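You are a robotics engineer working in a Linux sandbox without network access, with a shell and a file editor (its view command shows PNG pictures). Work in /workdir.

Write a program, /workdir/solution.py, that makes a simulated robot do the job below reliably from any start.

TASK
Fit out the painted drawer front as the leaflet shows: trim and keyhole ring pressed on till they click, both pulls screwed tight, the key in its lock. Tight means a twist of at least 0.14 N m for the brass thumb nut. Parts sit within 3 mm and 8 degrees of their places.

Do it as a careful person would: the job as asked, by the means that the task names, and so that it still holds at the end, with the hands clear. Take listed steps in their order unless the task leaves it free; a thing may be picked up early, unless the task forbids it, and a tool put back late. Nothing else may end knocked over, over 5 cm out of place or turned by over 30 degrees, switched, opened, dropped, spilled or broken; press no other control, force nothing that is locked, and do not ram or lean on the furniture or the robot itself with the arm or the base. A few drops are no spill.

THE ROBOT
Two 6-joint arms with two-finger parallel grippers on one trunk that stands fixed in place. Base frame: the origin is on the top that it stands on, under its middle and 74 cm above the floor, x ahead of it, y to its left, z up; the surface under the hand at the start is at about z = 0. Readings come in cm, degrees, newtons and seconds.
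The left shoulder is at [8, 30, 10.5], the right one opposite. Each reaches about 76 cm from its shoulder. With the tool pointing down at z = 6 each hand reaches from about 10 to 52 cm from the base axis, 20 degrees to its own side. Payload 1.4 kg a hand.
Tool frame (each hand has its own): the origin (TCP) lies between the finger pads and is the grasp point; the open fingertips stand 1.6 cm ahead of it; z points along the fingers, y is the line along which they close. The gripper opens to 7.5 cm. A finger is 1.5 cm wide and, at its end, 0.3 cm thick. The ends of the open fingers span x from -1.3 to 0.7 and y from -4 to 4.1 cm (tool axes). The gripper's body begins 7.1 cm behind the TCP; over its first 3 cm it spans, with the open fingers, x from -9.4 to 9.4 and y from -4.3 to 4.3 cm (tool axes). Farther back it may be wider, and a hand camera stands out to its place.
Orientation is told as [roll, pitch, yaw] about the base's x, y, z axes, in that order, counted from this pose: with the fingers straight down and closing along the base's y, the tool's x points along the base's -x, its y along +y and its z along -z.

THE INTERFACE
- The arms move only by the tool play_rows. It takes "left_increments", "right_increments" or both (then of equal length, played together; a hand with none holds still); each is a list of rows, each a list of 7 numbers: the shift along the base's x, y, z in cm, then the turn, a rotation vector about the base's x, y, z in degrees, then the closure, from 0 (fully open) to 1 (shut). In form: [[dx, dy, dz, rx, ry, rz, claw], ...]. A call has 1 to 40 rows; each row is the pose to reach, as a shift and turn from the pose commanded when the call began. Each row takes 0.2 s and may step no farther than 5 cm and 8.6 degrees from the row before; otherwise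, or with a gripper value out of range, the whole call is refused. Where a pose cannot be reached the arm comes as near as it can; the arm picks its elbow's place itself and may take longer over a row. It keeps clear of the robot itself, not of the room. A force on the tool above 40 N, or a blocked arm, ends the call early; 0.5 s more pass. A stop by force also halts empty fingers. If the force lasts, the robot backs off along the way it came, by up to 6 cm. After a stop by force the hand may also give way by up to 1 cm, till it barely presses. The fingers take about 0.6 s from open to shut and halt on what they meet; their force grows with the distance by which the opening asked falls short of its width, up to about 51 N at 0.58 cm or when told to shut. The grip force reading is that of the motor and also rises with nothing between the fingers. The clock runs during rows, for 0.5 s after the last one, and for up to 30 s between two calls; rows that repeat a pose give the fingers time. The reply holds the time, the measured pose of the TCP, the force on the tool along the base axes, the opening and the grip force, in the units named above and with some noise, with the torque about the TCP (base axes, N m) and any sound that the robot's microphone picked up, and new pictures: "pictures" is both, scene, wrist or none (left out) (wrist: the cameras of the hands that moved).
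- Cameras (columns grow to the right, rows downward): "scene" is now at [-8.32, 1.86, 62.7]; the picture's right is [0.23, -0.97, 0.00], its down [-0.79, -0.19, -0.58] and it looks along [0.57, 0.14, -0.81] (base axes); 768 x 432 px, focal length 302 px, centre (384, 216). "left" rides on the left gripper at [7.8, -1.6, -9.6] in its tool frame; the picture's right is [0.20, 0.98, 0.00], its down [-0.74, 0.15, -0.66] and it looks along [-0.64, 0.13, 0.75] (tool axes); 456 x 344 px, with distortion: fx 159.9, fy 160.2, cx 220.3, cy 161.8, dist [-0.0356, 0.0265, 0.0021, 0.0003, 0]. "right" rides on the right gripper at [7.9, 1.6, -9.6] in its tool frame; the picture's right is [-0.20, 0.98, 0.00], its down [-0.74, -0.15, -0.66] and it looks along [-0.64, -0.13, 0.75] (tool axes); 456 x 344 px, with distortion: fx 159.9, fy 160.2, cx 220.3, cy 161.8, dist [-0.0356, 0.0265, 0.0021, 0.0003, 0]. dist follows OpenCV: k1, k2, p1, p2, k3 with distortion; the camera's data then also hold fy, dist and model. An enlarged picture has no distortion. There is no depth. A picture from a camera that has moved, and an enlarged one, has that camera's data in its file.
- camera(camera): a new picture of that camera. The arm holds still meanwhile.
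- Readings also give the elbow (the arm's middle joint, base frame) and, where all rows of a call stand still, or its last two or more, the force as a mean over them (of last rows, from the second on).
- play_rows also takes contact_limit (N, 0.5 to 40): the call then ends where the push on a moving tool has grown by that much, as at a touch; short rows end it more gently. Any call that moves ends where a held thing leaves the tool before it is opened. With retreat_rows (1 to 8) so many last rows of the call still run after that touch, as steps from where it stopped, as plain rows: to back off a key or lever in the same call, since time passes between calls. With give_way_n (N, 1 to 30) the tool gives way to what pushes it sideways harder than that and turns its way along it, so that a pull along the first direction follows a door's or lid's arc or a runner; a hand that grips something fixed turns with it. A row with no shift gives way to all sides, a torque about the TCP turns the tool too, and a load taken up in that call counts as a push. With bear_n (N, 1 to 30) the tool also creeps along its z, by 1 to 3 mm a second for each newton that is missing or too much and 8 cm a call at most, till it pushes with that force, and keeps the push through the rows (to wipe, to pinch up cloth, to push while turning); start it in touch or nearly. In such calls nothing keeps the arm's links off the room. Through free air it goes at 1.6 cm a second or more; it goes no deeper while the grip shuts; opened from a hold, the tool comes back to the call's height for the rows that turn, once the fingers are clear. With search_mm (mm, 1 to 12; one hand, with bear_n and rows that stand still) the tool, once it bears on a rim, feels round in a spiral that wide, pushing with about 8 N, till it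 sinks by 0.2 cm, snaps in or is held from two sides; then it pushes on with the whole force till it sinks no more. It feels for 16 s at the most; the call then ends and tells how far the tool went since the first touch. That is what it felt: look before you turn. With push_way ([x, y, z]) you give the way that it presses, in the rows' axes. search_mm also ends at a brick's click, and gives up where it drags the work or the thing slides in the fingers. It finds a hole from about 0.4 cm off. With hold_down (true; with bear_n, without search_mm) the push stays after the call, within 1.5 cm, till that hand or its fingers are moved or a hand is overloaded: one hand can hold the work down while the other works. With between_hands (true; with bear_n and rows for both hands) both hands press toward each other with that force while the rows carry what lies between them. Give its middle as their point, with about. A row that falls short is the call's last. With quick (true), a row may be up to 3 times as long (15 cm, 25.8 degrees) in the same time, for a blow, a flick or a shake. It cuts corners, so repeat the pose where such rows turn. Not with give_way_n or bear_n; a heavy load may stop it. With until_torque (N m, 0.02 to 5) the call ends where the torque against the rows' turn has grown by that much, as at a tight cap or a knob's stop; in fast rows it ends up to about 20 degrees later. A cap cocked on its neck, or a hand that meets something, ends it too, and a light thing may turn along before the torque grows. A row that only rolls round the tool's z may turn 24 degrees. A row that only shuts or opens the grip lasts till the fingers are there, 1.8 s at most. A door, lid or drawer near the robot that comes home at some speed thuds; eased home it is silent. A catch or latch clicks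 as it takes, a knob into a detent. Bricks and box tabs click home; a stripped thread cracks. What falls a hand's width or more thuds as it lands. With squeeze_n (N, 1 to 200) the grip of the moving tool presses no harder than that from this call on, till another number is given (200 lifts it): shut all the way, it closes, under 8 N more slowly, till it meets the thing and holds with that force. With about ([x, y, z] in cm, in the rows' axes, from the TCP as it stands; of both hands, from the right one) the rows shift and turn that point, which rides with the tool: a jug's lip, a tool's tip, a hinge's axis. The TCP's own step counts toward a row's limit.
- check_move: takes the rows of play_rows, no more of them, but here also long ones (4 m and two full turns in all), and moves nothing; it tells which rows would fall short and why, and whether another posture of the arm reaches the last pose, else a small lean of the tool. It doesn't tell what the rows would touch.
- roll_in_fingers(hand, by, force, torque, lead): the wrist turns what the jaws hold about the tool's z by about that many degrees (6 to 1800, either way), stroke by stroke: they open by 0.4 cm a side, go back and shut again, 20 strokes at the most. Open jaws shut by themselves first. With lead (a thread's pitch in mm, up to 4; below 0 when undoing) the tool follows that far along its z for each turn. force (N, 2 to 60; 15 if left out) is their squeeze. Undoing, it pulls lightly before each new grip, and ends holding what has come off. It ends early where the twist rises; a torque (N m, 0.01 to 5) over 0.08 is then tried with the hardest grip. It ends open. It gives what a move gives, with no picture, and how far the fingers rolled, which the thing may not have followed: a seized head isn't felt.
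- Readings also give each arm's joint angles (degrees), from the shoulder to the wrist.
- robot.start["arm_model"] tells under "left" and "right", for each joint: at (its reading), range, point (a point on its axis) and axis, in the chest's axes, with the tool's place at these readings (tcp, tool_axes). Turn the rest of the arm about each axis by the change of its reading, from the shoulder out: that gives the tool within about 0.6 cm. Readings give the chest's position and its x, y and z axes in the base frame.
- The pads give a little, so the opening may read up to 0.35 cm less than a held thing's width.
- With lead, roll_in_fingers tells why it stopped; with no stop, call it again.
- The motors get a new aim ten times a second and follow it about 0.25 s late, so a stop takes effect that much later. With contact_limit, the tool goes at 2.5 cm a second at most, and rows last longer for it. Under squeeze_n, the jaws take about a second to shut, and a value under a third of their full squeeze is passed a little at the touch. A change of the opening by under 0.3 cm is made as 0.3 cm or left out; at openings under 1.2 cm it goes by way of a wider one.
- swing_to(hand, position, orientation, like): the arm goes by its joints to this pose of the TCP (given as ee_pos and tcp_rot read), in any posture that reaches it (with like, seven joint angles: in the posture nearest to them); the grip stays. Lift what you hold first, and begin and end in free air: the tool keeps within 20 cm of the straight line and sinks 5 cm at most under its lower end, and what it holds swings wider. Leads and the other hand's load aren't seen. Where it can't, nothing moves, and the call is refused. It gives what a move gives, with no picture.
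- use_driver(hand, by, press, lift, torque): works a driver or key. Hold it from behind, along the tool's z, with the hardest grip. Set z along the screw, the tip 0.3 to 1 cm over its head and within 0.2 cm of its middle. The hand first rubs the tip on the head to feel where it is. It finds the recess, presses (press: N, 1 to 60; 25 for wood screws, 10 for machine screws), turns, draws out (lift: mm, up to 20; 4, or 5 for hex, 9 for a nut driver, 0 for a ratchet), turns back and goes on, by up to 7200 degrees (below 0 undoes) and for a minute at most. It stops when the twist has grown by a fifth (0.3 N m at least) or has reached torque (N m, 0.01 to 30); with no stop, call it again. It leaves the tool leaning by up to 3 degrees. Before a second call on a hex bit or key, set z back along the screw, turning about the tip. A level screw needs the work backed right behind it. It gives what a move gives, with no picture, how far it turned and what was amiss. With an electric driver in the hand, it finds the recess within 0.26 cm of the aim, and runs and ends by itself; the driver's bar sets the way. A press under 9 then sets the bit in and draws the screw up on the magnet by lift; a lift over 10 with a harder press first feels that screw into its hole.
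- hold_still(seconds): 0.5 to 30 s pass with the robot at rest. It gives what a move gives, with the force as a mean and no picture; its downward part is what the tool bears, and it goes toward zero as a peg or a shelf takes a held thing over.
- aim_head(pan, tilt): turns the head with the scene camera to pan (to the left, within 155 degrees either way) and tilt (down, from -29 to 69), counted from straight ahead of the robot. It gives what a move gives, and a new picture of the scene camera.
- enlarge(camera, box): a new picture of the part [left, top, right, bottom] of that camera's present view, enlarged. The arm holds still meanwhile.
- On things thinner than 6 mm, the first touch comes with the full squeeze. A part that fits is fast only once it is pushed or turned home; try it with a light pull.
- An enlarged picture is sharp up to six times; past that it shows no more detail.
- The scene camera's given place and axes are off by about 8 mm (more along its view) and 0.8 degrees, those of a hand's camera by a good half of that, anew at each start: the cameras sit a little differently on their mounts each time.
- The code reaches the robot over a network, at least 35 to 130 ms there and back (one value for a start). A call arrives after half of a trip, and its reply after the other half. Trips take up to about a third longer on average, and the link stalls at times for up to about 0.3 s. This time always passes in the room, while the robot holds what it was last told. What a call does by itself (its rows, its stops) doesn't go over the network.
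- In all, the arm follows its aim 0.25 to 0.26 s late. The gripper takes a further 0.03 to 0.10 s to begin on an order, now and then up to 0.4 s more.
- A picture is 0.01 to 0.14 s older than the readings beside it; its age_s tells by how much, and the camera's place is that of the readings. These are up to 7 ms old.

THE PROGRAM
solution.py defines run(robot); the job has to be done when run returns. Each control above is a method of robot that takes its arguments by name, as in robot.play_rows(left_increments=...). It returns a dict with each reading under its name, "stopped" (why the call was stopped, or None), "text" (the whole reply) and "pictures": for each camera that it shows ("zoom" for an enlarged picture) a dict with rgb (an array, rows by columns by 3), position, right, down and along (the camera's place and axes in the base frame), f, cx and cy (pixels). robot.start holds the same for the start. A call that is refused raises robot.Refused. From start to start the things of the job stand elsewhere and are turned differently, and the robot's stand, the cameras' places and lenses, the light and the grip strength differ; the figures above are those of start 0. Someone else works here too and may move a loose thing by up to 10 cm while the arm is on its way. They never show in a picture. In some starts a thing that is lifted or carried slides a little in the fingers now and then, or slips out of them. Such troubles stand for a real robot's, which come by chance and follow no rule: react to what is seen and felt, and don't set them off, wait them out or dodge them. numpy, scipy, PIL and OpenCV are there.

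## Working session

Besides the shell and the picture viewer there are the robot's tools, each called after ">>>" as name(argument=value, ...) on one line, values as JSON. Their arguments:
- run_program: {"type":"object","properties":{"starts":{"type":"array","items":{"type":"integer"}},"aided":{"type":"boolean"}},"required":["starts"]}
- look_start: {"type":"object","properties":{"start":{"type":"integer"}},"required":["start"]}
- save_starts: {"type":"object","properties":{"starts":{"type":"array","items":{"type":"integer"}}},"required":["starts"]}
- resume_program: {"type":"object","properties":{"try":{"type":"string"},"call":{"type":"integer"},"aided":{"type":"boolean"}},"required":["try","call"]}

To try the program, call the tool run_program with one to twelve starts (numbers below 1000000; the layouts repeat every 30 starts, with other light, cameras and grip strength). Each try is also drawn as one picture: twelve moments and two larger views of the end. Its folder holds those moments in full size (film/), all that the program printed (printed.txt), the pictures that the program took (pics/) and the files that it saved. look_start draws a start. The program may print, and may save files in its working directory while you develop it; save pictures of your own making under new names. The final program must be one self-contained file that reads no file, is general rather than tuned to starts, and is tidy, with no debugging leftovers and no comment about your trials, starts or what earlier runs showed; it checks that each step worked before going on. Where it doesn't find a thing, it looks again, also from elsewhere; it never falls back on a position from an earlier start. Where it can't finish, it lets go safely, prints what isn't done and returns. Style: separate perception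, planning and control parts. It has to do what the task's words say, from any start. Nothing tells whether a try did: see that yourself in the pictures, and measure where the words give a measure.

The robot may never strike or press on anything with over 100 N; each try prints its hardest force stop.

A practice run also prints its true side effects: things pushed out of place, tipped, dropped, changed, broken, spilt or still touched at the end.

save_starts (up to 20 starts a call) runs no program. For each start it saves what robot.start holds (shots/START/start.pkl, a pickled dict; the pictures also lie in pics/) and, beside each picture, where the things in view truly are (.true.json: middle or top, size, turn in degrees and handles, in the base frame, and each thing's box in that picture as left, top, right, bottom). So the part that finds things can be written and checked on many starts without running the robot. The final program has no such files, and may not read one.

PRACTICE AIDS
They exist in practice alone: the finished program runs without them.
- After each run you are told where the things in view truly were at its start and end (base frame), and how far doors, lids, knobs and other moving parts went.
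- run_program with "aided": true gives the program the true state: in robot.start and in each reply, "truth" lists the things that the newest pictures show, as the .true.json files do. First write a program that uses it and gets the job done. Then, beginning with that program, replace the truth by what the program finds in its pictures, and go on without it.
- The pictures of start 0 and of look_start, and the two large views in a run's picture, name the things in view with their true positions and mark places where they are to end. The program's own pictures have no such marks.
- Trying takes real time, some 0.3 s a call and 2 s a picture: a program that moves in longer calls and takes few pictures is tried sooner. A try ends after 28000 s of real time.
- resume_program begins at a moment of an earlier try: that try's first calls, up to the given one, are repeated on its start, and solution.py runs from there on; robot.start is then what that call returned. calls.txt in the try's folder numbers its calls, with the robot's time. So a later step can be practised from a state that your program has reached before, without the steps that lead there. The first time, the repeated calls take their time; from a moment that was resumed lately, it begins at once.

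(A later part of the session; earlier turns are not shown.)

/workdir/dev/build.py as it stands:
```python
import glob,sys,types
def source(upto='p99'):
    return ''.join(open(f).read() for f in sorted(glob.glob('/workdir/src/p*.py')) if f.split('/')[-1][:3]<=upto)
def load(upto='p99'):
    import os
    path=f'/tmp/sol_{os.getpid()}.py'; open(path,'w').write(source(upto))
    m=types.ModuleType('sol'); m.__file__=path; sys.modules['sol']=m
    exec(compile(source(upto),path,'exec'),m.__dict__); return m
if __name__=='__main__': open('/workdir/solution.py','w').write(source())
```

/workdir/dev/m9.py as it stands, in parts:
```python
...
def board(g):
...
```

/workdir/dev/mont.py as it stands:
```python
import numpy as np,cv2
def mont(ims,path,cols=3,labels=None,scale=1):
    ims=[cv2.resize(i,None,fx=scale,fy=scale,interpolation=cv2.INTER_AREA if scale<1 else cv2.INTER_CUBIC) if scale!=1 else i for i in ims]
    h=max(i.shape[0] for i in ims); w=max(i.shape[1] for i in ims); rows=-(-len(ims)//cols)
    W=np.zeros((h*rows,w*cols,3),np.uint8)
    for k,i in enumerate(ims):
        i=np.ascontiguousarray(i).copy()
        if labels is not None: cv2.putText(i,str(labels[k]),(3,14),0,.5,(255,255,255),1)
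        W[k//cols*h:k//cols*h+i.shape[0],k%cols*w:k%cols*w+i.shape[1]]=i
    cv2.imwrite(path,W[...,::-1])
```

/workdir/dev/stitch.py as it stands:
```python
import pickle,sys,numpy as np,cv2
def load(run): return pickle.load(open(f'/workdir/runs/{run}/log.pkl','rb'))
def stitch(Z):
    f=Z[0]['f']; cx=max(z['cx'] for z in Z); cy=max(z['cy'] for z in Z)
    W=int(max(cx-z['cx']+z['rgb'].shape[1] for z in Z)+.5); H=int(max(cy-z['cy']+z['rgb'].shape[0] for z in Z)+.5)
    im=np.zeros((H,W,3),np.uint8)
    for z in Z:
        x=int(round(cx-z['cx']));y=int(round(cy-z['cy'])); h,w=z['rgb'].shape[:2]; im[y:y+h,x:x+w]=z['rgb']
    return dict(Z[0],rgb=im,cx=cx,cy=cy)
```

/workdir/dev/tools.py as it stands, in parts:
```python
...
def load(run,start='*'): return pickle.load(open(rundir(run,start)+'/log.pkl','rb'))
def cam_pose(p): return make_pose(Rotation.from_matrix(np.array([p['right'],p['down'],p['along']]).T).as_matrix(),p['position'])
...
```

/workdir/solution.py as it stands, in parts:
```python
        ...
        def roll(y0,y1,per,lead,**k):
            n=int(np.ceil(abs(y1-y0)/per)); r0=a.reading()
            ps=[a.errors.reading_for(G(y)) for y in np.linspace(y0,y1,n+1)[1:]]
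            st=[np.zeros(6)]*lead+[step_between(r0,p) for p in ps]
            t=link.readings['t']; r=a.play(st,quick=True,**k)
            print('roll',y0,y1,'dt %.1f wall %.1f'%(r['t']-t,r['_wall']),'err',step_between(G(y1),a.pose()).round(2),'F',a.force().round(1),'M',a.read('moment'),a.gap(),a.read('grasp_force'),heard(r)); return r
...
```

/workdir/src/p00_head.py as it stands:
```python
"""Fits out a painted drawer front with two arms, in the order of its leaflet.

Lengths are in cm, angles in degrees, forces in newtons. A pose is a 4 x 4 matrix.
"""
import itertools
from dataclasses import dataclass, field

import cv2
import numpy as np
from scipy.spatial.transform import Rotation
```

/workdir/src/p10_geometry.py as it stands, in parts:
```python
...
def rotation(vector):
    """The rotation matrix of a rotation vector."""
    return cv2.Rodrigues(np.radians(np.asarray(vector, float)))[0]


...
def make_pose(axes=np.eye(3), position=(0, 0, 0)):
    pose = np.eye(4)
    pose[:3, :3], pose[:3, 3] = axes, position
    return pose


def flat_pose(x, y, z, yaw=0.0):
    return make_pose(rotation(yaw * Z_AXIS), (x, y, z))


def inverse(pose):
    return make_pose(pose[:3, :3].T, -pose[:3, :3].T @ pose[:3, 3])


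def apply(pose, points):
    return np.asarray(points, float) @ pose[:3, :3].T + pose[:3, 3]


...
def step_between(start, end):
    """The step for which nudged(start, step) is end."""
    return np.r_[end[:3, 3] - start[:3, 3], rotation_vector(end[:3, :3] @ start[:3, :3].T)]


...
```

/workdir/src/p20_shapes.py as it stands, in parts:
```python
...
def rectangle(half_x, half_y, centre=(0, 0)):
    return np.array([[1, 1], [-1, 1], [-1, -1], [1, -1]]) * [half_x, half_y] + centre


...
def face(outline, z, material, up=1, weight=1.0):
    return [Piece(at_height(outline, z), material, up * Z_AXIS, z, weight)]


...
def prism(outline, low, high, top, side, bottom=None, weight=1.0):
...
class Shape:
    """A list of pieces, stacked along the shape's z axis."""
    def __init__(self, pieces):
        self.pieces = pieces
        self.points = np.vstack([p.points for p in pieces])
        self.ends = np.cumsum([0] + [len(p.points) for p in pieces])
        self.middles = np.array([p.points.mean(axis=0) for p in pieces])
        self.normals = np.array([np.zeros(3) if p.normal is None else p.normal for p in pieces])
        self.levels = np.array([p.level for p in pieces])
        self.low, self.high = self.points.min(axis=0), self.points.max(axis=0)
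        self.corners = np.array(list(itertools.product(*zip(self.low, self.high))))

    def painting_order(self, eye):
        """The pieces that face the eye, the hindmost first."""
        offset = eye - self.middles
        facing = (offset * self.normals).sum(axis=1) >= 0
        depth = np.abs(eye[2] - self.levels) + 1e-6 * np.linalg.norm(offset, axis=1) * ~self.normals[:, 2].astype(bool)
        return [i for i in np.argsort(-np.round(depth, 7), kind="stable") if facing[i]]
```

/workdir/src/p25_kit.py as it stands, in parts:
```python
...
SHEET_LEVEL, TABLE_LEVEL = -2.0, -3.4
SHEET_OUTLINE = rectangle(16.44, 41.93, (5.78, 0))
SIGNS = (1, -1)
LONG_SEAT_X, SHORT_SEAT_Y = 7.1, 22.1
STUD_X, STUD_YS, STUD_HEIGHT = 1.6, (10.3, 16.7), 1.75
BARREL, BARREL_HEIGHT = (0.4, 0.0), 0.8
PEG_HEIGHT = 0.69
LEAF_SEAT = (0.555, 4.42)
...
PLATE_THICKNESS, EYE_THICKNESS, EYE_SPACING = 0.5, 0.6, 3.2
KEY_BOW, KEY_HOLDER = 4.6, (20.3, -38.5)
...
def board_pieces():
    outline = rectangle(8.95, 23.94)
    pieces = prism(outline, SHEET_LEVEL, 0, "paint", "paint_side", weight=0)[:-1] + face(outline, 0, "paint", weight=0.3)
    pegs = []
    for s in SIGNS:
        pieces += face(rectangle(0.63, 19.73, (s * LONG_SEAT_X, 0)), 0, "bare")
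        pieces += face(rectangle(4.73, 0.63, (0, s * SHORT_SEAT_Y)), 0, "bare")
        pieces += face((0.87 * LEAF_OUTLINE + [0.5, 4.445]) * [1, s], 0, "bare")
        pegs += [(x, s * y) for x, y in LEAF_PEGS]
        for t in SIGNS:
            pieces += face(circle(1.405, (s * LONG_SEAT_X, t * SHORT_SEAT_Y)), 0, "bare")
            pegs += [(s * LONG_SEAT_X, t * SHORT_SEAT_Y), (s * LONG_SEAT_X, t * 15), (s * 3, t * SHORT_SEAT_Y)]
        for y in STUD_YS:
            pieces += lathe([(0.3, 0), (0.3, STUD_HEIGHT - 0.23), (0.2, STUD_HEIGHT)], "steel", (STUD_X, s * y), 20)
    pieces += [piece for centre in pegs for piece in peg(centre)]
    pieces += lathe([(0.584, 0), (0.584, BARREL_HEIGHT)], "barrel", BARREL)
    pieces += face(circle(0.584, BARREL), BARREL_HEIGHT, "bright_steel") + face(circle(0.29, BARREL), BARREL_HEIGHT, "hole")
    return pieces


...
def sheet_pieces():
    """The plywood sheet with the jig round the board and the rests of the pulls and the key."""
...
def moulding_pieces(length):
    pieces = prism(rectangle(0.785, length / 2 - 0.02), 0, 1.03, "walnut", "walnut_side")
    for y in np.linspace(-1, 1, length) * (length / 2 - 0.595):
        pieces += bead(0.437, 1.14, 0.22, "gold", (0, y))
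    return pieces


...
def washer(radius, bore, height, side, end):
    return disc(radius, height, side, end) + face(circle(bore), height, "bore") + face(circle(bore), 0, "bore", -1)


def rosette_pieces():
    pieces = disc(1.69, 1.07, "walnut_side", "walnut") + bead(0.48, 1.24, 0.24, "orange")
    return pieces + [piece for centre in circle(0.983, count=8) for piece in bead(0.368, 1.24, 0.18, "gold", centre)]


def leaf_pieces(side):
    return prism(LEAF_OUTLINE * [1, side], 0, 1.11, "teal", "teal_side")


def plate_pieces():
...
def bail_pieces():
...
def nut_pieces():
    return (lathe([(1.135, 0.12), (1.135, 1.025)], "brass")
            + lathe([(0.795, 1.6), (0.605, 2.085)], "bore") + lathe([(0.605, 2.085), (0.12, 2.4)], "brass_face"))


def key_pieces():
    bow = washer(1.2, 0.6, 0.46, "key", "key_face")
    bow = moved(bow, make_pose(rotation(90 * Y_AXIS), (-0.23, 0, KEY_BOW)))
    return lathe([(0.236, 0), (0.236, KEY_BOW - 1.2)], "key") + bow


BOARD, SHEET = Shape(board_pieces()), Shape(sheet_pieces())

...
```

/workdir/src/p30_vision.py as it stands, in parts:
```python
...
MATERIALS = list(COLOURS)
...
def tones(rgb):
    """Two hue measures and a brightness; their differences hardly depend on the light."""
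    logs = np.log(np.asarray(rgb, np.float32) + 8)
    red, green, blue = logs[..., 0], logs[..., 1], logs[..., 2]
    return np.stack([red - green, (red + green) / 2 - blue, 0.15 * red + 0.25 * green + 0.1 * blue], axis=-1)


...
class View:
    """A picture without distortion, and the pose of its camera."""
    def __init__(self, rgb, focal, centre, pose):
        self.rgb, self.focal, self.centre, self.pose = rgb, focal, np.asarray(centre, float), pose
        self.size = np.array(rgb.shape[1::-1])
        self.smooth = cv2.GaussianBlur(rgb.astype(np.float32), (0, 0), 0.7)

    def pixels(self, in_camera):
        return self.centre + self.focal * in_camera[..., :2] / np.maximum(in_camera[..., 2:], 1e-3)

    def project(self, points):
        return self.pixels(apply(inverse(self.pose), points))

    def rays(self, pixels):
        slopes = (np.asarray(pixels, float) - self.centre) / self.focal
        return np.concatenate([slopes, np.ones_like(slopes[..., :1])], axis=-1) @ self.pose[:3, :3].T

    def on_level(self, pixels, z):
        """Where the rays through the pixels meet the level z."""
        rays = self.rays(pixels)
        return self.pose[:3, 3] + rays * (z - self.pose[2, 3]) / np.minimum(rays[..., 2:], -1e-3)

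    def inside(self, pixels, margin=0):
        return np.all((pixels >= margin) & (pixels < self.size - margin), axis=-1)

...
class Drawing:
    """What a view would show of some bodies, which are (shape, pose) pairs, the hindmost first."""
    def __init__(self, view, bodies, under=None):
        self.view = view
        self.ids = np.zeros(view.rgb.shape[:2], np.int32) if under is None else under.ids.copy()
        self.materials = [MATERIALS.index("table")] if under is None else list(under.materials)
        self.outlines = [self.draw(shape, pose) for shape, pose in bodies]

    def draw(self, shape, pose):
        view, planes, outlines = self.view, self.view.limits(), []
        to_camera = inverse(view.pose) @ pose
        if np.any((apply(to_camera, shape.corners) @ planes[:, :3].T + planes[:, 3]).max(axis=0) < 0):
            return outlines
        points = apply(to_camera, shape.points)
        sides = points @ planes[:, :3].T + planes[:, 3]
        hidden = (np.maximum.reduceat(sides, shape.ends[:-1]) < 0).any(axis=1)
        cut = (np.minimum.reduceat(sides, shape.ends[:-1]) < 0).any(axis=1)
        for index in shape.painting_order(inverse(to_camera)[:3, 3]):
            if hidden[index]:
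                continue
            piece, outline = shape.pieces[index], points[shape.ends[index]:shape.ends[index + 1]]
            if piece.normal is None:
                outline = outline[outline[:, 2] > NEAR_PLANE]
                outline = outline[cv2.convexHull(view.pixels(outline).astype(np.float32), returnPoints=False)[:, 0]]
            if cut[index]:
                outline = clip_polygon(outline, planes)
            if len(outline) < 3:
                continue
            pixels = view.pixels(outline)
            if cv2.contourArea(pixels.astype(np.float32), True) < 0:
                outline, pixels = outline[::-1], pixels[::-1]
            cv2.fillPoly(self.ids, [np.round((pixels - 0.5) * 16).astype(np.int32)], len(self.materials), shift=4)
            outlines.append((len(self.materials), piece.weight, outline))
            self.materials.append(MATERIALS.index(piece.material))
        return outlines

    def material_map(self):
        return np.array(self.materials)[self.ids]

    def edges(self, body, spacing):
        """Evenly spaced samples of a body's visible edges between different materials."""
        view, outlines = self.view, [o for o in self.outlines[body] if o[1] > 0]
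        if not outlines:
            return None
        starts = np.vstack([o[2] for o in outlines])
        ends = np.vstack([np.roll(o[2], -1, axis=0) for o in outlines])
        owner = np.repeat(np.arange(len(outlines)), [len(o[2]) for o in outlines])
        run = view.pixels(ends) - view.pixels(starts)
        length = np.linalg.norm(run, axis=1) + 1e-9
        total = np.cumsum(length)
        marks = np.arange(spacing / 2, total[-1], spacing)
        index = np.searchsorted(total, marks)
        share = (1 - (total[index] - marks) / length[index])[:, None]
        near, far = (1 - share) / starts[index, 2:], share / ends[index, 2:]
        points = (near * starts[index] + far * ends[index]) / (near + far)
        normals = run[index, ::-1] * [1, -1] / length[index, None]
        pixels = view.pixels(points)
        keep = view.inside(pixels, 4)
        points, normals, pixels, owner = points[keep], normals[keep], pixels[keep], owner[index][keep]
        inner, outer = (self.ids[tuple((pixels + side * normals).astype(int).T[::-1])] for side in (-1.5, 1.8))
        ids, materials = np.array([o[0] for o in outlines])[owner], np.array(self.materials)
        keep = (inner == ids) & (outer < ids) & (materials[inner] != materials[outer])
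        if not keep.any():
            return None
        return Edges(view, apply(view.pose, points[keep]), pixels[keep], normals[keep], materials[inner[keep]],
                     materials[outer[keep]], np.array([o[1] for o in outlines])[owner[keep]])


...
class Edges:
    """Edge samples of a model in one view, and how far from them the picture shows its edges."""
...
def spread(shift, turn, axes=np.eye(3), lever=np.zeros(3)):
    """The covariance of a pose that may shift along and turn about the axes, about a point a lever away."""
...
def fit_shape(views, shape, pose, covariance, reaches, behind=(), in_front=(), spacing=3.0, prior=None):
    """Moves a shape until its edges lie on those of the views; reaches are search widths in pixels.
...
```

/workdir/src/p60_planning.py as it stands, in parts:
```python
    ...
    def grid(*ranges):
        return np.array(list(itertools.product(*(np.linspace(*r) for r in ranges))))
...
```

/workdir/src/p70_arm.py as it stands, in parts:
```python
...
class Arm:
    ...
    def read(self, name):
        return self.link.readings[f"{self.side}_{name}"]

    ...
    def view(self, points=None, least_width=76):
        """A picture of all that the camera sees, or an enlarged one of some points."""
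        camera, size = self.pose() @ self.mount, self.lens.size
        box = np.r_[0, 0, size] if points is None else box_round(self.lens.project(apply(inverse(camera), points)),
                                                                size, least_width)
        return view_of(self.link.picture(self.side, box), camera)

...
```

```bash
cd /workdir && cat > dev/hd.py <<'E'
"""offline head data of run 16"""
from tools import *
import json
KIT=Shape(SHEET.pieces+BOARD.pieces)
def truth_of(s):
    th={}
    for f in glob.glob(f'/workdir/shots/{s}/pics/*.true.json'):
        j=json.load(open(f)); j=j['things'] if isinstance(j,dict) else j
        for t in j: th[(t['name'],tuple(t['centre']))]=t
    th=list(th.values()); k=np.mean([t['centre'] for t in th if 'plate' in t['name']],0)+[7.2,0,0]; k[2]=3.4
    return k,th
def mosaic16(s):
    L=load(16,s); p=[o for n,k,o in L if n=='aim_head'][1]['pictures']['scene']
    Z=[o['pictures']['zoom'] for n,k,o in L if k.get('camera')=='scene']
    f=3*p['f']; c=3*np.array([p['cx'],p['cy']]); im=cv2.resize(p['rgb'],None,fx=3,fy=3,interpolation=cv2.INTER_CUBIC); lo=[];hi=[]
    for z in sorted(Z,key=lambda z:z['f']):
        k=f/z['f']; o=c-k*np.array([z['cx'],z['cy']]); M=np.array([[k,0,o[0]+.5*k-.5],[0,k,o[1]+.5*k-.5]])
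        w=cv2.warpAffine(z['rgb'],M,im.shape[1::-1],flags=cv2.INTER_CUBIC,borderMode=cv2.BORDER_REPLICATE); m=cv2.warpAffine(np.ones(z['rgb'].shape[:2],'u1'),M,im.shape[1::-1],flags=cv2.INTER_NEAREST)>0
        im[m]=w[m]; lo.append(o); hi.append(o+k*np.array([768,432]))
    lo=np.maximum(np.min(lo,0),0).astype(int); hi=np.max(hi,0).astype(int)
    o=[o for n,k,o in L if n=='aim_head'][1]
    return View(im[lo[1]:hi[1],lo[0]:hi[0]].copy(),f,c-lo,cam_pose(p)),L,o
E
cat > /tmp/a.py <<'E'
import sys; sys.path.insert(0,'dev')
from hd import *
stats={}
for s in (0,1,2,3,5,6,7):
    v,L,o=mosaic16(s); k,th=truth_of(s); v.pose=make_pose(position=-k)@v.pose
    t=time.time(); f=fit_shape([v],KIT,np.eye(4),spread(1.5,1.),[28,20,14,9,6,4,3,2]); v.pose=inverse(f.pose)@v.pose
    print(s,v.size,f.match,step_between(np.eye(4),f.pose).round(2),round(time.time()-t,2))
    bodies=[(KIT,np.eye(4))]
    for t in th:
        n=t['name']; c=np.array(t['centre'])-k
        if t['tilt']>3: continue
        kind={'plate':PLATE,'pull':BAIL,'rosette':ROSETTE,'nut':NUT,'ring':RING,'key':KEY}.get(n.split()[-1]) or {'lo':LONG_MOULDING,'sh':SHORT_MOULDING,'le':LEAVES[0],'ri':LEAVES[1]}[n[:2]]
        R=rotation((t['yaw']+90)*Z_AXIS); P=make_pose(R,c-R@(kind.shape.low+kind.shape.high)/2)
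        F=fit_shape([v],kind.shape,P,spread(np.array([.2,.2,.05]),np.array([.2,.2,3])),[5,3,2],behind=[(KIT,np.eye(4))])
        print('  ',n,'%.2f'%F.match,end=';')
        if F.match>.55: bodies.append((kind.shape,F.pose))
    print()
    m=Drawing(v,bodies).material_map(); T=tones(v.smooth)
    wb=np.median(T[m==MATERIALS.index('sheet')],0); print('   sheet',wb)
    for i,name in enumerate(MATERIALS):
        x=T[cv2.erode((m==i).astype('u1'),np.ones((3,3)))>0]-wb+tones(COLOURS['sheet'])
        if len(x)>20: stats.setdefault(name,[]).append((np.median(x,0),1.48*np.median(np.abs(x-np.median(x,0)),0),x[::max(1,len(x)//500)]))
for n,l in stats.items():
    x=np.vstack([a[2] for a in l])
    print(n.ljust(12),tones(COLOURS[n]).round(2),'med',np.mean([a[0] for a in l],0).round(2),'between',np.std([a[0] for a in l],0).round(2),'within',np.mean([a[1] for a in l],0).round(2),'p5',np.percentile(x,5,0).round(2),'p95',np.percentile(x,95,0).round(2))
E
python3 /tmp/a.py
```

```text
0 [1835  694] 0.9132871319921259 [ 0.2   0.24  0.63  0.22 -0.63 -0.84] 0.16
   brass back plate 0.90;   brass bail pull 0.95;   brass back plate 0.89;   brass bail pull 0.93;   drawer key 0.49;   long moulding 1.00;   short moulding 0.06;   left carved leaf 0.95;   corner rosette 0.91;   corner rosette 0.87;   brass thumb nut 0.89;   long moulding 0.99;   short moulding 0.05;   right carved leaf 0.97;   corner rosette 0.91;
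   sheet [0.144 0.336 2.476]
1 [1976 1077] 0.8894084070690305 [ 0.71 -0.58 -0.75 -0.9   0.33  0.69] 0.17
   brass back plate 0.07;   brass bail pull 0.39;   brass back plate 0.83;   brass bail pull 0.93;   drawer key 0.66;   long moulding 0.98;   short moulding 0.04;   left carved leaf 0.98;   corner rosette 0.91;   corner rosette 0.88;   brass thumb nut 0.69;   long moulding 0.96;   short moulding 0.03;   right carved leaf 0.96;   corner rosette 0.82;
   sheet [0.161 0.317 2.457]
2 [1841  865] 0.9027127501668247 [-1.25  0.06  0.9  -0.25  0.73  0.2 ] 0.21
   brass back plate 0.44;   brass bail pull 0.96;   brass back plate 0.84;   brass bail pull 0.93;   drawer key 0.57;   long moulding 0.99;   short moulding 0.05;   left carved leaf 0.92;   corner rosette 0.91;   corner rosette 0.87;   brass thumb nut 0.90;   long moulding 0.99;   short moulding 0.03;   right carved leaf 0.95;   corner rosette 0.84;
   sheet [0.098 0.2   2.516]
3 [1975 1015] 0.9015018157705277 [-0.32 -0.14  0.6  -0.1   0.07  0.1 ] 0.16
   brass back plate 0.60;   brass bail pull 0.96;   brass back plate 0.80;   brass bail pull 0.94;   drawer key 0.64;   long moulding 0.99;   short moulding 0.09;   left carved leaf 0.94;   corner rosette 0.90;   corner rosette 0.77;   brass thumb nut 0.91;   brass thumb nut 0.68;   long moulding 0.98;   short moulding 0.02;   right carved leaf 0.90;   corner rosette 0.85;
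   sheet [0.154 0.357 2.452]
5 [1796 1036] 0.8896834908683827 [-1.63  0.77  0.85  0.57  0.45 -0.23] 0.15
   brass back plate 0.85;   brass bail pull 0.95;   brass back plate 0.12;   brass bail pull 0.63;   drawer key 0.41;   long moulding 0.98;   short moulding 0.03;   left carved leaf 0.90;   corner rosette 0.88;   corner rosette 0.79;   brass thumb nut 0.78;   long moulding 0.95;   right carved leaf 0.95;   corner rosette 0.91;
   sheet [0.177 0.343 2.421]
6 [1690 1042] 0.8668079378941709 [ 0.54  0.29 -1.04  0.36  0.64  0.55] 0.15
   brass back plate 0.00;   brass bail pull 0.00;   brass back plate 0.88;   brass bail pull 0.92;   drawer key 0.56;   long moulding 0.99;   short moulding 0.09;   left carved leaf 0.27;   corner rosette 0.88;   corner rosette 0.91;   brass thumb nut 0.66;   brass thumb nut 0.71;   long moulding 0.96;   short moulding 0.02;   right carved leaf 0.94;   corner rosette 0.87;
   sheet [0.113 0.228 2.587]
7 [2138 1068] 0.8769762386679205 [-0.76  0.08 -1.19 -0.08  0.73  0.3 ] 0.2
   brass back plate 0.55;   brass bail pull 0.94;   brass back plate 0.79;   brass bail pull 0.93;   drawer key 0.59;   long moulding 0.99;   short moulding 0.04;   left carved leaf 0.95;   corner rosette 0.87;   corner rosette 0.83;   brass thumb nut 0.94;   long moulding 0.98;   short moulding 0.02;   right carved leaf 0.91;   corner rosette 0.85;
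   sheet [0.112 0.235 2.516]
table        [0.07 0.11 2.21] med [0.03 0.08 2.29] between [0.01 0.03 0.03] within [0.05 0.06 0.16] p5 [-0.06 -0.06  1.94] p95 [0.1  0.2  2.65]
sheet        [0.09 0.24 2.56] med [0.09 0.24 2.56] between [0. 0. 0.] within [0.01 0.01 0.06] p5 [0.06 0.14 2.15] p95 [0.15 0.36 2.63]
ply_edge     [0.14 0.41 2.3 ] med [0.15 0.38 2.16] between [0.01 0.02 0.04] within [0.04 0.1  0.07] p5 [-0.01  0.02  2.04] p95 [0.21 0.5  2.35]
block        [0.19 0.48 2.51] med [0.17 0.45 2.51] between [0.01 0.01 0.01] within [0.03 0.05 0.09] p5 [0.03 0.09 2.07] p95 [0.23 0.54 2.61]
block_side   [0.24 0.55 2.36] med [0.19 0.47 2.25] between [0.01 0.02 0.04] within [0.05 0.1  0.15] p5 [-0.02  0.01  2.05] p95 [0.24 0.57 2.58]
paint        [0.53 1.21 2.41] med [0.54 0.97 2.46] between [0.01 0.01 0.01] within [0.11 0.23 0.06] p5 [0.25 0.6  2.38] p95 [0.64 1.17 2.59]
paint_side   [0.67 0.89 2.12] med [0.6  0.75 2.09] between [0.01 0.02 0.04] within [0.03 0.05 0.05] p5 [0.49 0.61 1.99] p95 [0.65 0.86 2.2 ]
bare         [0.18 0.5  2.49] med [0.17 0.46 2.55] between [0.   0.   0.01] within [0.01 0.01 0.02] p5 [0.16 0.44 2.5 ] p95 [0.22 0.53 2.57]
peg          [0.26 0.57 2.31] med [0.28 0.63 2.2 ] between [0.01 0.02 0.03] within [0.03 0.06 0.06] p5 [0.23 0.54 2.06] p95 [0.34 0.77 2.3 ]
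peg_top      [0.21 0.48 2.53] med [0.18 0.46 2.57] between [0.   0.01 0.01] within [0.02 0.04 0.04] p5 [0.15 0.41 2.5 ] p95 [0.21 0.53 2.63]
steel        [0.03 0.05 2.52] med [0.04 0.05 2.55] between [0.02 0.03 0.03] within [0.05 0.06 0.08] p5 [-0.02 -0.03  2.44] p95 [0.18 0.26 2.69]
barrel       [0.53 1.04 2.27] med [0.61 1.02 2.23] between [0.01 0.05 0.01] within [0.03 0.11 0.02] p5 [0.55 0.86 2.19] p95 [0.66 1.19 2.27]
bright_steel [0.   0.   2.63] med [0.06 0.09 2.64] between [0.01 0.01 0.01] within [0.04 0.04 0.01] p5 [0.02 0.04 2.61] p95 [0.13 0.18 2.66]
hole         [0.24 0.38 1.64] med [0.02 0.06 1.72] between [0.01 0.02 0.07] within [0.03 0.02 0.23] p5 [-0.01  0.01  1.52] p95 [0.08 0.13 2.16]
walnut       [0.32 0.38 2.15] med [0.27 0.38 2.2 ] between [0.   0.01 0.01] within [0.02 0.04 0.03] p5 [0.23 0.33 2.15] p95 [0.31 0.5  2.25]
walnut_side  [0.36 0.38 1.93] med [0.3  0.44 1.88] between [0.   0.01 0.02] within [0.03 0.04 0.05] p5 [0.22 0.37 1.79] p95 [0.34 0.52 2.  ]
gold         [0.3  1.23 2.49] med [0.27 1.09 2.5 ] between [0.   0.02 0.01] within [0.01 0.09 0.04] p5 [0.25 0.94 2.4 ] p95 [0.29 1.22 2.55]
orange       [0.73 1.28 2.36] med [0.66 1.23 2.35] between [0.01 0.03 0.01] within [0.02 0.08 0.05] p5 [0.62 1.09 2.23] p95 [0.69 1.36 2.41]
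teal         [-0.94 -0.35  2.3 ] med [-0.6  -0.16  2.42] between [0.03 0.02 0.01] within [0.31 0.21 0.05] p5 [-0.85 -0.32  2.34] p95 [0.17 0.81 2.55]
teal_side    [-0.95 -0.32  2.11] med [-0.72 -0.22  2.06] between [0.04 0.03 0.04] within [0.14 0.08 0.05] p5 [-0.87 -0.32  1.95] p95 [-0.31  0.04  2.18]
brass        [0.32 1.15 2.29] med [0.26 0.89 2.28] between [0.01 0.02 0.02] within [0.06 0.16 0.13] p5 [0.09 0.43 2.12] p95 [0.36 1.17 2.62]
brass_face   [0.29 1.13 2.33] med [0.24 0.9  2.43] between [0.01 0.01 0.05] within [0.02 0.06 0.09] p5 [0.09 0.51 2.14] p95 [0.33 1.23 2.59]
bore         [0.31 0.97 2.07] med [0.37 1.02 1.95] between [0.02 0.07 0.03] within [0.1  0.35 0.25] p5 [0.21 0.32 1.37] p95 [0.52 1.54 2.31]
key          [0.05 0.14 2.42] med [0.1  0.26 2.34] between [0.01 0.03 0.02] within [0.05 0.12 0.04] p5 [-0.    0.03  2.21] p95 [0.18 0.47 2.54]
```

```bash
cd /workdir && cat > src/p27_parts.py <<'E'


@dataclass(eq=False)
class Kind:
    """A kind of part. Its frame has its origin under it and z up, as it sits on the board."""
    name: str
    shape: Shape
    fixing: str          # "click", "lay", "screw" or "insert"
    seats: list          # its places on the board
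    entry: float         # the height above its seat at which it first meets its peg, stud or barrel
    symmetry: int        # how many turns about z leave it looking the same
    pinches: list        # (middle of the pads, the tool's turns about z, width, cost); at turn 0 the fingers close along y
    floor: float = 0.25  # fingertips that come from above stay over this
    drop: float = 0.0    # it is let go this high above its seat
    rests: tuple = (0,)  # the tilts about y at which it can lie
    rights: float = 0.0  # let go at this tilt, it still falls back on its base


@dataclass(eq=False)
class Part:
    kind: Kind
    pose: np.ndarray
    seat: np.ndarray = None


def across(width, z, *places):
    return [((0, y, z), (90, -90), width, 0.4 * abs(y)) for y in places]


def round_about(width, z):
    return [((0, 0, z), range(0, 360, 15), width, 0)]


PULL_Y = sum(STUD_YS) / 2
LONG_MOULDING = Kind("long moulding", Shape(moulding_pieces(40)), "click", [flat_pose(s * LONG_SEAT_X, 0, 0) for s in SIGNS],
                     PEG_HEIGHT, 2, across(1.56, 0.65, 0, 2, -2, 4, -4, 7, -7))
SHORT_MOULDING = Kind("short moulding", Shape(moulding_pieces(10)), "click",
                      [flat_pose(0, s * SHORT_SEAT_Y, 0, 90) for s in SIGNS],
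                      PEG_HEIGHT, 2, across(1.56, 0.65, 0, 1.5, -1.5, 3, -3))
ROSETTE = Kind("rosette", Shape(rosette_pieces()), "click",
               [flat_pose(s * LONG_SEAT_X, t * SHORT_SEAT_Y, 0) for s in SIGNS for t in SIGNS],
               PEG_HEIGHT, 8, round_about(3.38, 0.65), rests=(0, 37, 90, 180), rights=52.5)
LEAVES = [Kind(name, Shape(leaf_pieces(s)), "click", [flat_pose(LEAF_SEAT[0], s * LEAF_SEAT[1], 0)], PEG_HEIGHT, 1,
               [((0, 0, 0.65), (s * 22, s * 22 + 180), 3.7, 0)]) for name, s in (("left leaf", 1), ("right leaf", -1))]
RING = Kind("keyhole ring", Shape(washer(1.3, 0.62, 0.9, "brass", "brass_face")), "click", [flat_pose(*BARREL, 0)],
            BARREL_HEIGHT, 24, round_about(2.58, 0.6), 0.2, rests=(0, 45, 90), rights=52.5)
PLATE = Kind("back plate", Shape(plate_pieces()), "lay", [flat_pose(STUD_X, s * PULL_Y, 0) for s in SIGNS],
             STUD_HEIGHT, 2, across(3.8, 0.2, 0), -0.3, 0.55)
BAIL = Kind("bail", Shape(bail_pieces()), "lay", [flat_pose(STUD_X, s * PULL_Y, PLATE_THICKNESS) for s in SIGNS],
            STUD_HEIGHT - PLATE_THICKNESS, 1, [((-4.3, 0, 0.3), (90, -90), 1.54, 0)], -0.15, 0.15)
NUT_SEAT_Z = PLATE_THICKNESS + EYE_THICKNESS
NUT = Kind("thumb nut", Shape(nut_pieces()), "screw", [flat_pose(STUD_X, s * y, NUT_SEAT_Z) for s in SIGNS for y in STUD_YS],
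           STUD_HEIGHT - NUT_SEAT_Z, 24, round_about(2.2, 0.6), 0.2, rests=(0, 90, 120), rights=37.5)
KEY = Kind("key", Shape(key_pieces()), "insert", [flat_pose(*BARREL, -1.2)], BARREL_HEIGHT + 1.2, 2,
           across(0.45, KEY_BOW, 0) + [((x, 0, KEY_BOW), (0, 180), 2.4, 6) for x in (0.4, -0.4)], rests=(0, 90))
LEAFLET_ORDER = [LONG_MOULDING, SHORT_MOULDING, ROSETTE, *LEAVES, RING, PLATE, BAIL, NUT, KEY]
E
python3 - <<'E'
import re
p='/workdir/src/p20_shapes.py'; s=open(p).read()
s=s.replace('''        self.levels = np.array([p.level for p in pieces])
''','''        self.levels = np.array([p.level for p in pieces])
        self.radius = np.linalg.norm(self.points[:, :2], axis=1).max()
''')
s=s.replace('''    def painting_order(self, eye):''','''    @functools.cached_property
    def skin(self):
        """Points all over the shape, at most one to a cell of a fine grid."""
        sides = [np.linspace(a, b, int(np.linalg.norm(b - a) / 0.3) + 2) for piece in self.pieces if piece.normal is not None
                 for a, b in zip(piece.points, np.roll(piece.points, -1, axis=0))]
        points = np.vstack([self.points, *sides])
        points = points[np.argsort(-np.linalg.norm(points - (self.low + self.high) / 2, axis=1))]
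        return points[np.unique(np.floor(points / 0.45), axis=0, return_index=True)[1]]

    def painting_order(self, eye):''')
open(p,'w').write(s.rstrip('\n')+'\n')
p='/workdir/src/p00_head.py'; s=open(p).read(); s=s.replace('import itertools','import functools\nimport itertools'); open(p,'w').write(s)
p='/workdir/src/p25_kit.py'; s=open(p).read()
s=s.replace("BOARD, SHEET = Shape(board_pieces()), Shape(sheet_pieces())","KIT = Shape(sheet_pieces() + board_pieces())")
s=s.replace("outline = rectangle(8.95, 23.94)\n    pieces = prism(outline, SHEET_LEVEL, 0, \"paint\", \"paint_side\", weight=0)[:-1] + face(outline, 0, \"paint\", weight=0.3)",
"pieces = prism(BOARD_OUTLINE, SHEET_LEVEL, 0, \"paint\", \"paint_side\", weight=0)[:-1]\n    pieces += face(BOARD_OUTLINE, 0, \"paint\", weight=0.3)")
s=s.replace("SHEET_OUTLINE = rectangle(16.44, 41.93, (5.78, 0))","SHEET_OUTLINE, BOARD_OUTLINE = rectangle(16.44, 41.93, (5.78, 0)), rectangle(8.95, 23.94)")
open(p,'w').write(s)

p='/workdir/src/p30_vision.py'; s=open(p).read()
s=s.replace('''        self.size = np.array(rgb.shape[1::-1])
        self.smooth = cv2.GaussianBlur(rgb.astype(np.float32), (0, 0), 0.7)
''','''        self.size = np.array(rgb.shape[1::-1])

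    @functools.cached_property
    def smooth(self):
        return cv2.GaussianBlur(self.rgb.astype(np.float32), (0, 0), 0.7)

    def halved(self):
        width, height = self.size // 2
        rgb = cv2.resize(self.rgb[:2 * height, :2 * width], (width, height), interpolation=cv2.INTER_AREA)
        return View(rgb, self.focal / 2, self.centre / 2, self.pose)

    def cropped(self, low, high):
        return View(self.rgb[low[1]:high[1], low[0]:high[0]], self.focal, self.centre - low, self.pose)

    def window(self, points, margin):
        """The corners of the part of the picture that shows the points."""
        pixels = self.project(points)
        low = np.clip(pixels.min(axis=0) - margin, 0, self.size - 8).astype(int)
        return low, np.clip(pixels.max(axis=0) + margin, low + 8, self.size).astype(int)
''')
s=s.replace('''        self.view = view
        self.ids = np.zeros(view.rgb.shape[:2], np.int32) if under is None else under.ids.copy()
        self.materials = [MATERIALS.index("table")] if under is None else list(under.materials)
''','''        self.view, self.under = view, under
        self.ids = np.zeros(view.rgb.shape[:2], np.int32) if under is None else under.ids.copy()
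        self.materials = [MATERIALS.index("table")] if under is None else list(under.materials)
        self.levels = [TABLE_LEVEL] if under is None else list(under.levels)
''')
s=s.replace('''        for index in shape.painting_order(inverse(to_camera)[:3, 3]):''','''        levels = np.minimum.reduceat(apply(pose, shape.points)[:, 2], shape.ends[:-1])
        for index in shape.painting_order(inverse(to_camera)[:3, 3]):''')
s=s.replace('''            self.materials.append(MATERIALS.index(piece.material))
''','''            self.materials.append(MATERIALS.index(piece.material))
            self.levels.append(levels[index])
''')
s=s.replace('''        return np.array(self.materials)[self.ids]
''','''        return np.array(self.materials, np.uint8)[self.ids]

    def level_map(self):
        """The least height that what each pixel shows may have."""
        return np.array(self.levels, np.float32)[self.ids]
''')
s=s.replace('''        keep = (inner == ids) & (outer < ids) & (materials[inner] != materials[outer])
        if not keep.any():
            return None
        return Edges(view, apply(view.pose, points[keep]), pixels[keep], normals[keep], materials[inner[keep]],''','''        points = apply(view.pose, points)
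        keep = (inner == ids) & (outer < ids) & (materials[inner] != materials[outer])
        if self.under is not None and len(self.under.levels) > 1:
            keep &= points[:, 2] > np.array(self.levels)[self.under.ids[tuple(pixels.astype(int).T[::-1])]] - 0.4
        if not keep.any():
            return None
        return Edges(view, points[keep], pixels[keep], normals[keep], materials[inner[keep]],''')
open(p,'w').write(s.rstrip('\n')+'\n')
E
sed -i 's/^KIT=Shape(SHEET.pieces+BOARD.pieces)$//' dev/hd.py; grep -n "Relief" -A26 src/p60_planning.py | head -5
```

```text
36:class Relief:
37-    """The heights of everything that stands on the table, on a grid."""
38-    CELL, CORNER, CELLS = 0.15, np.array([-45.0, -78.0]), (640, 1040)
39-
40-    def __init__(self, pieces):
```

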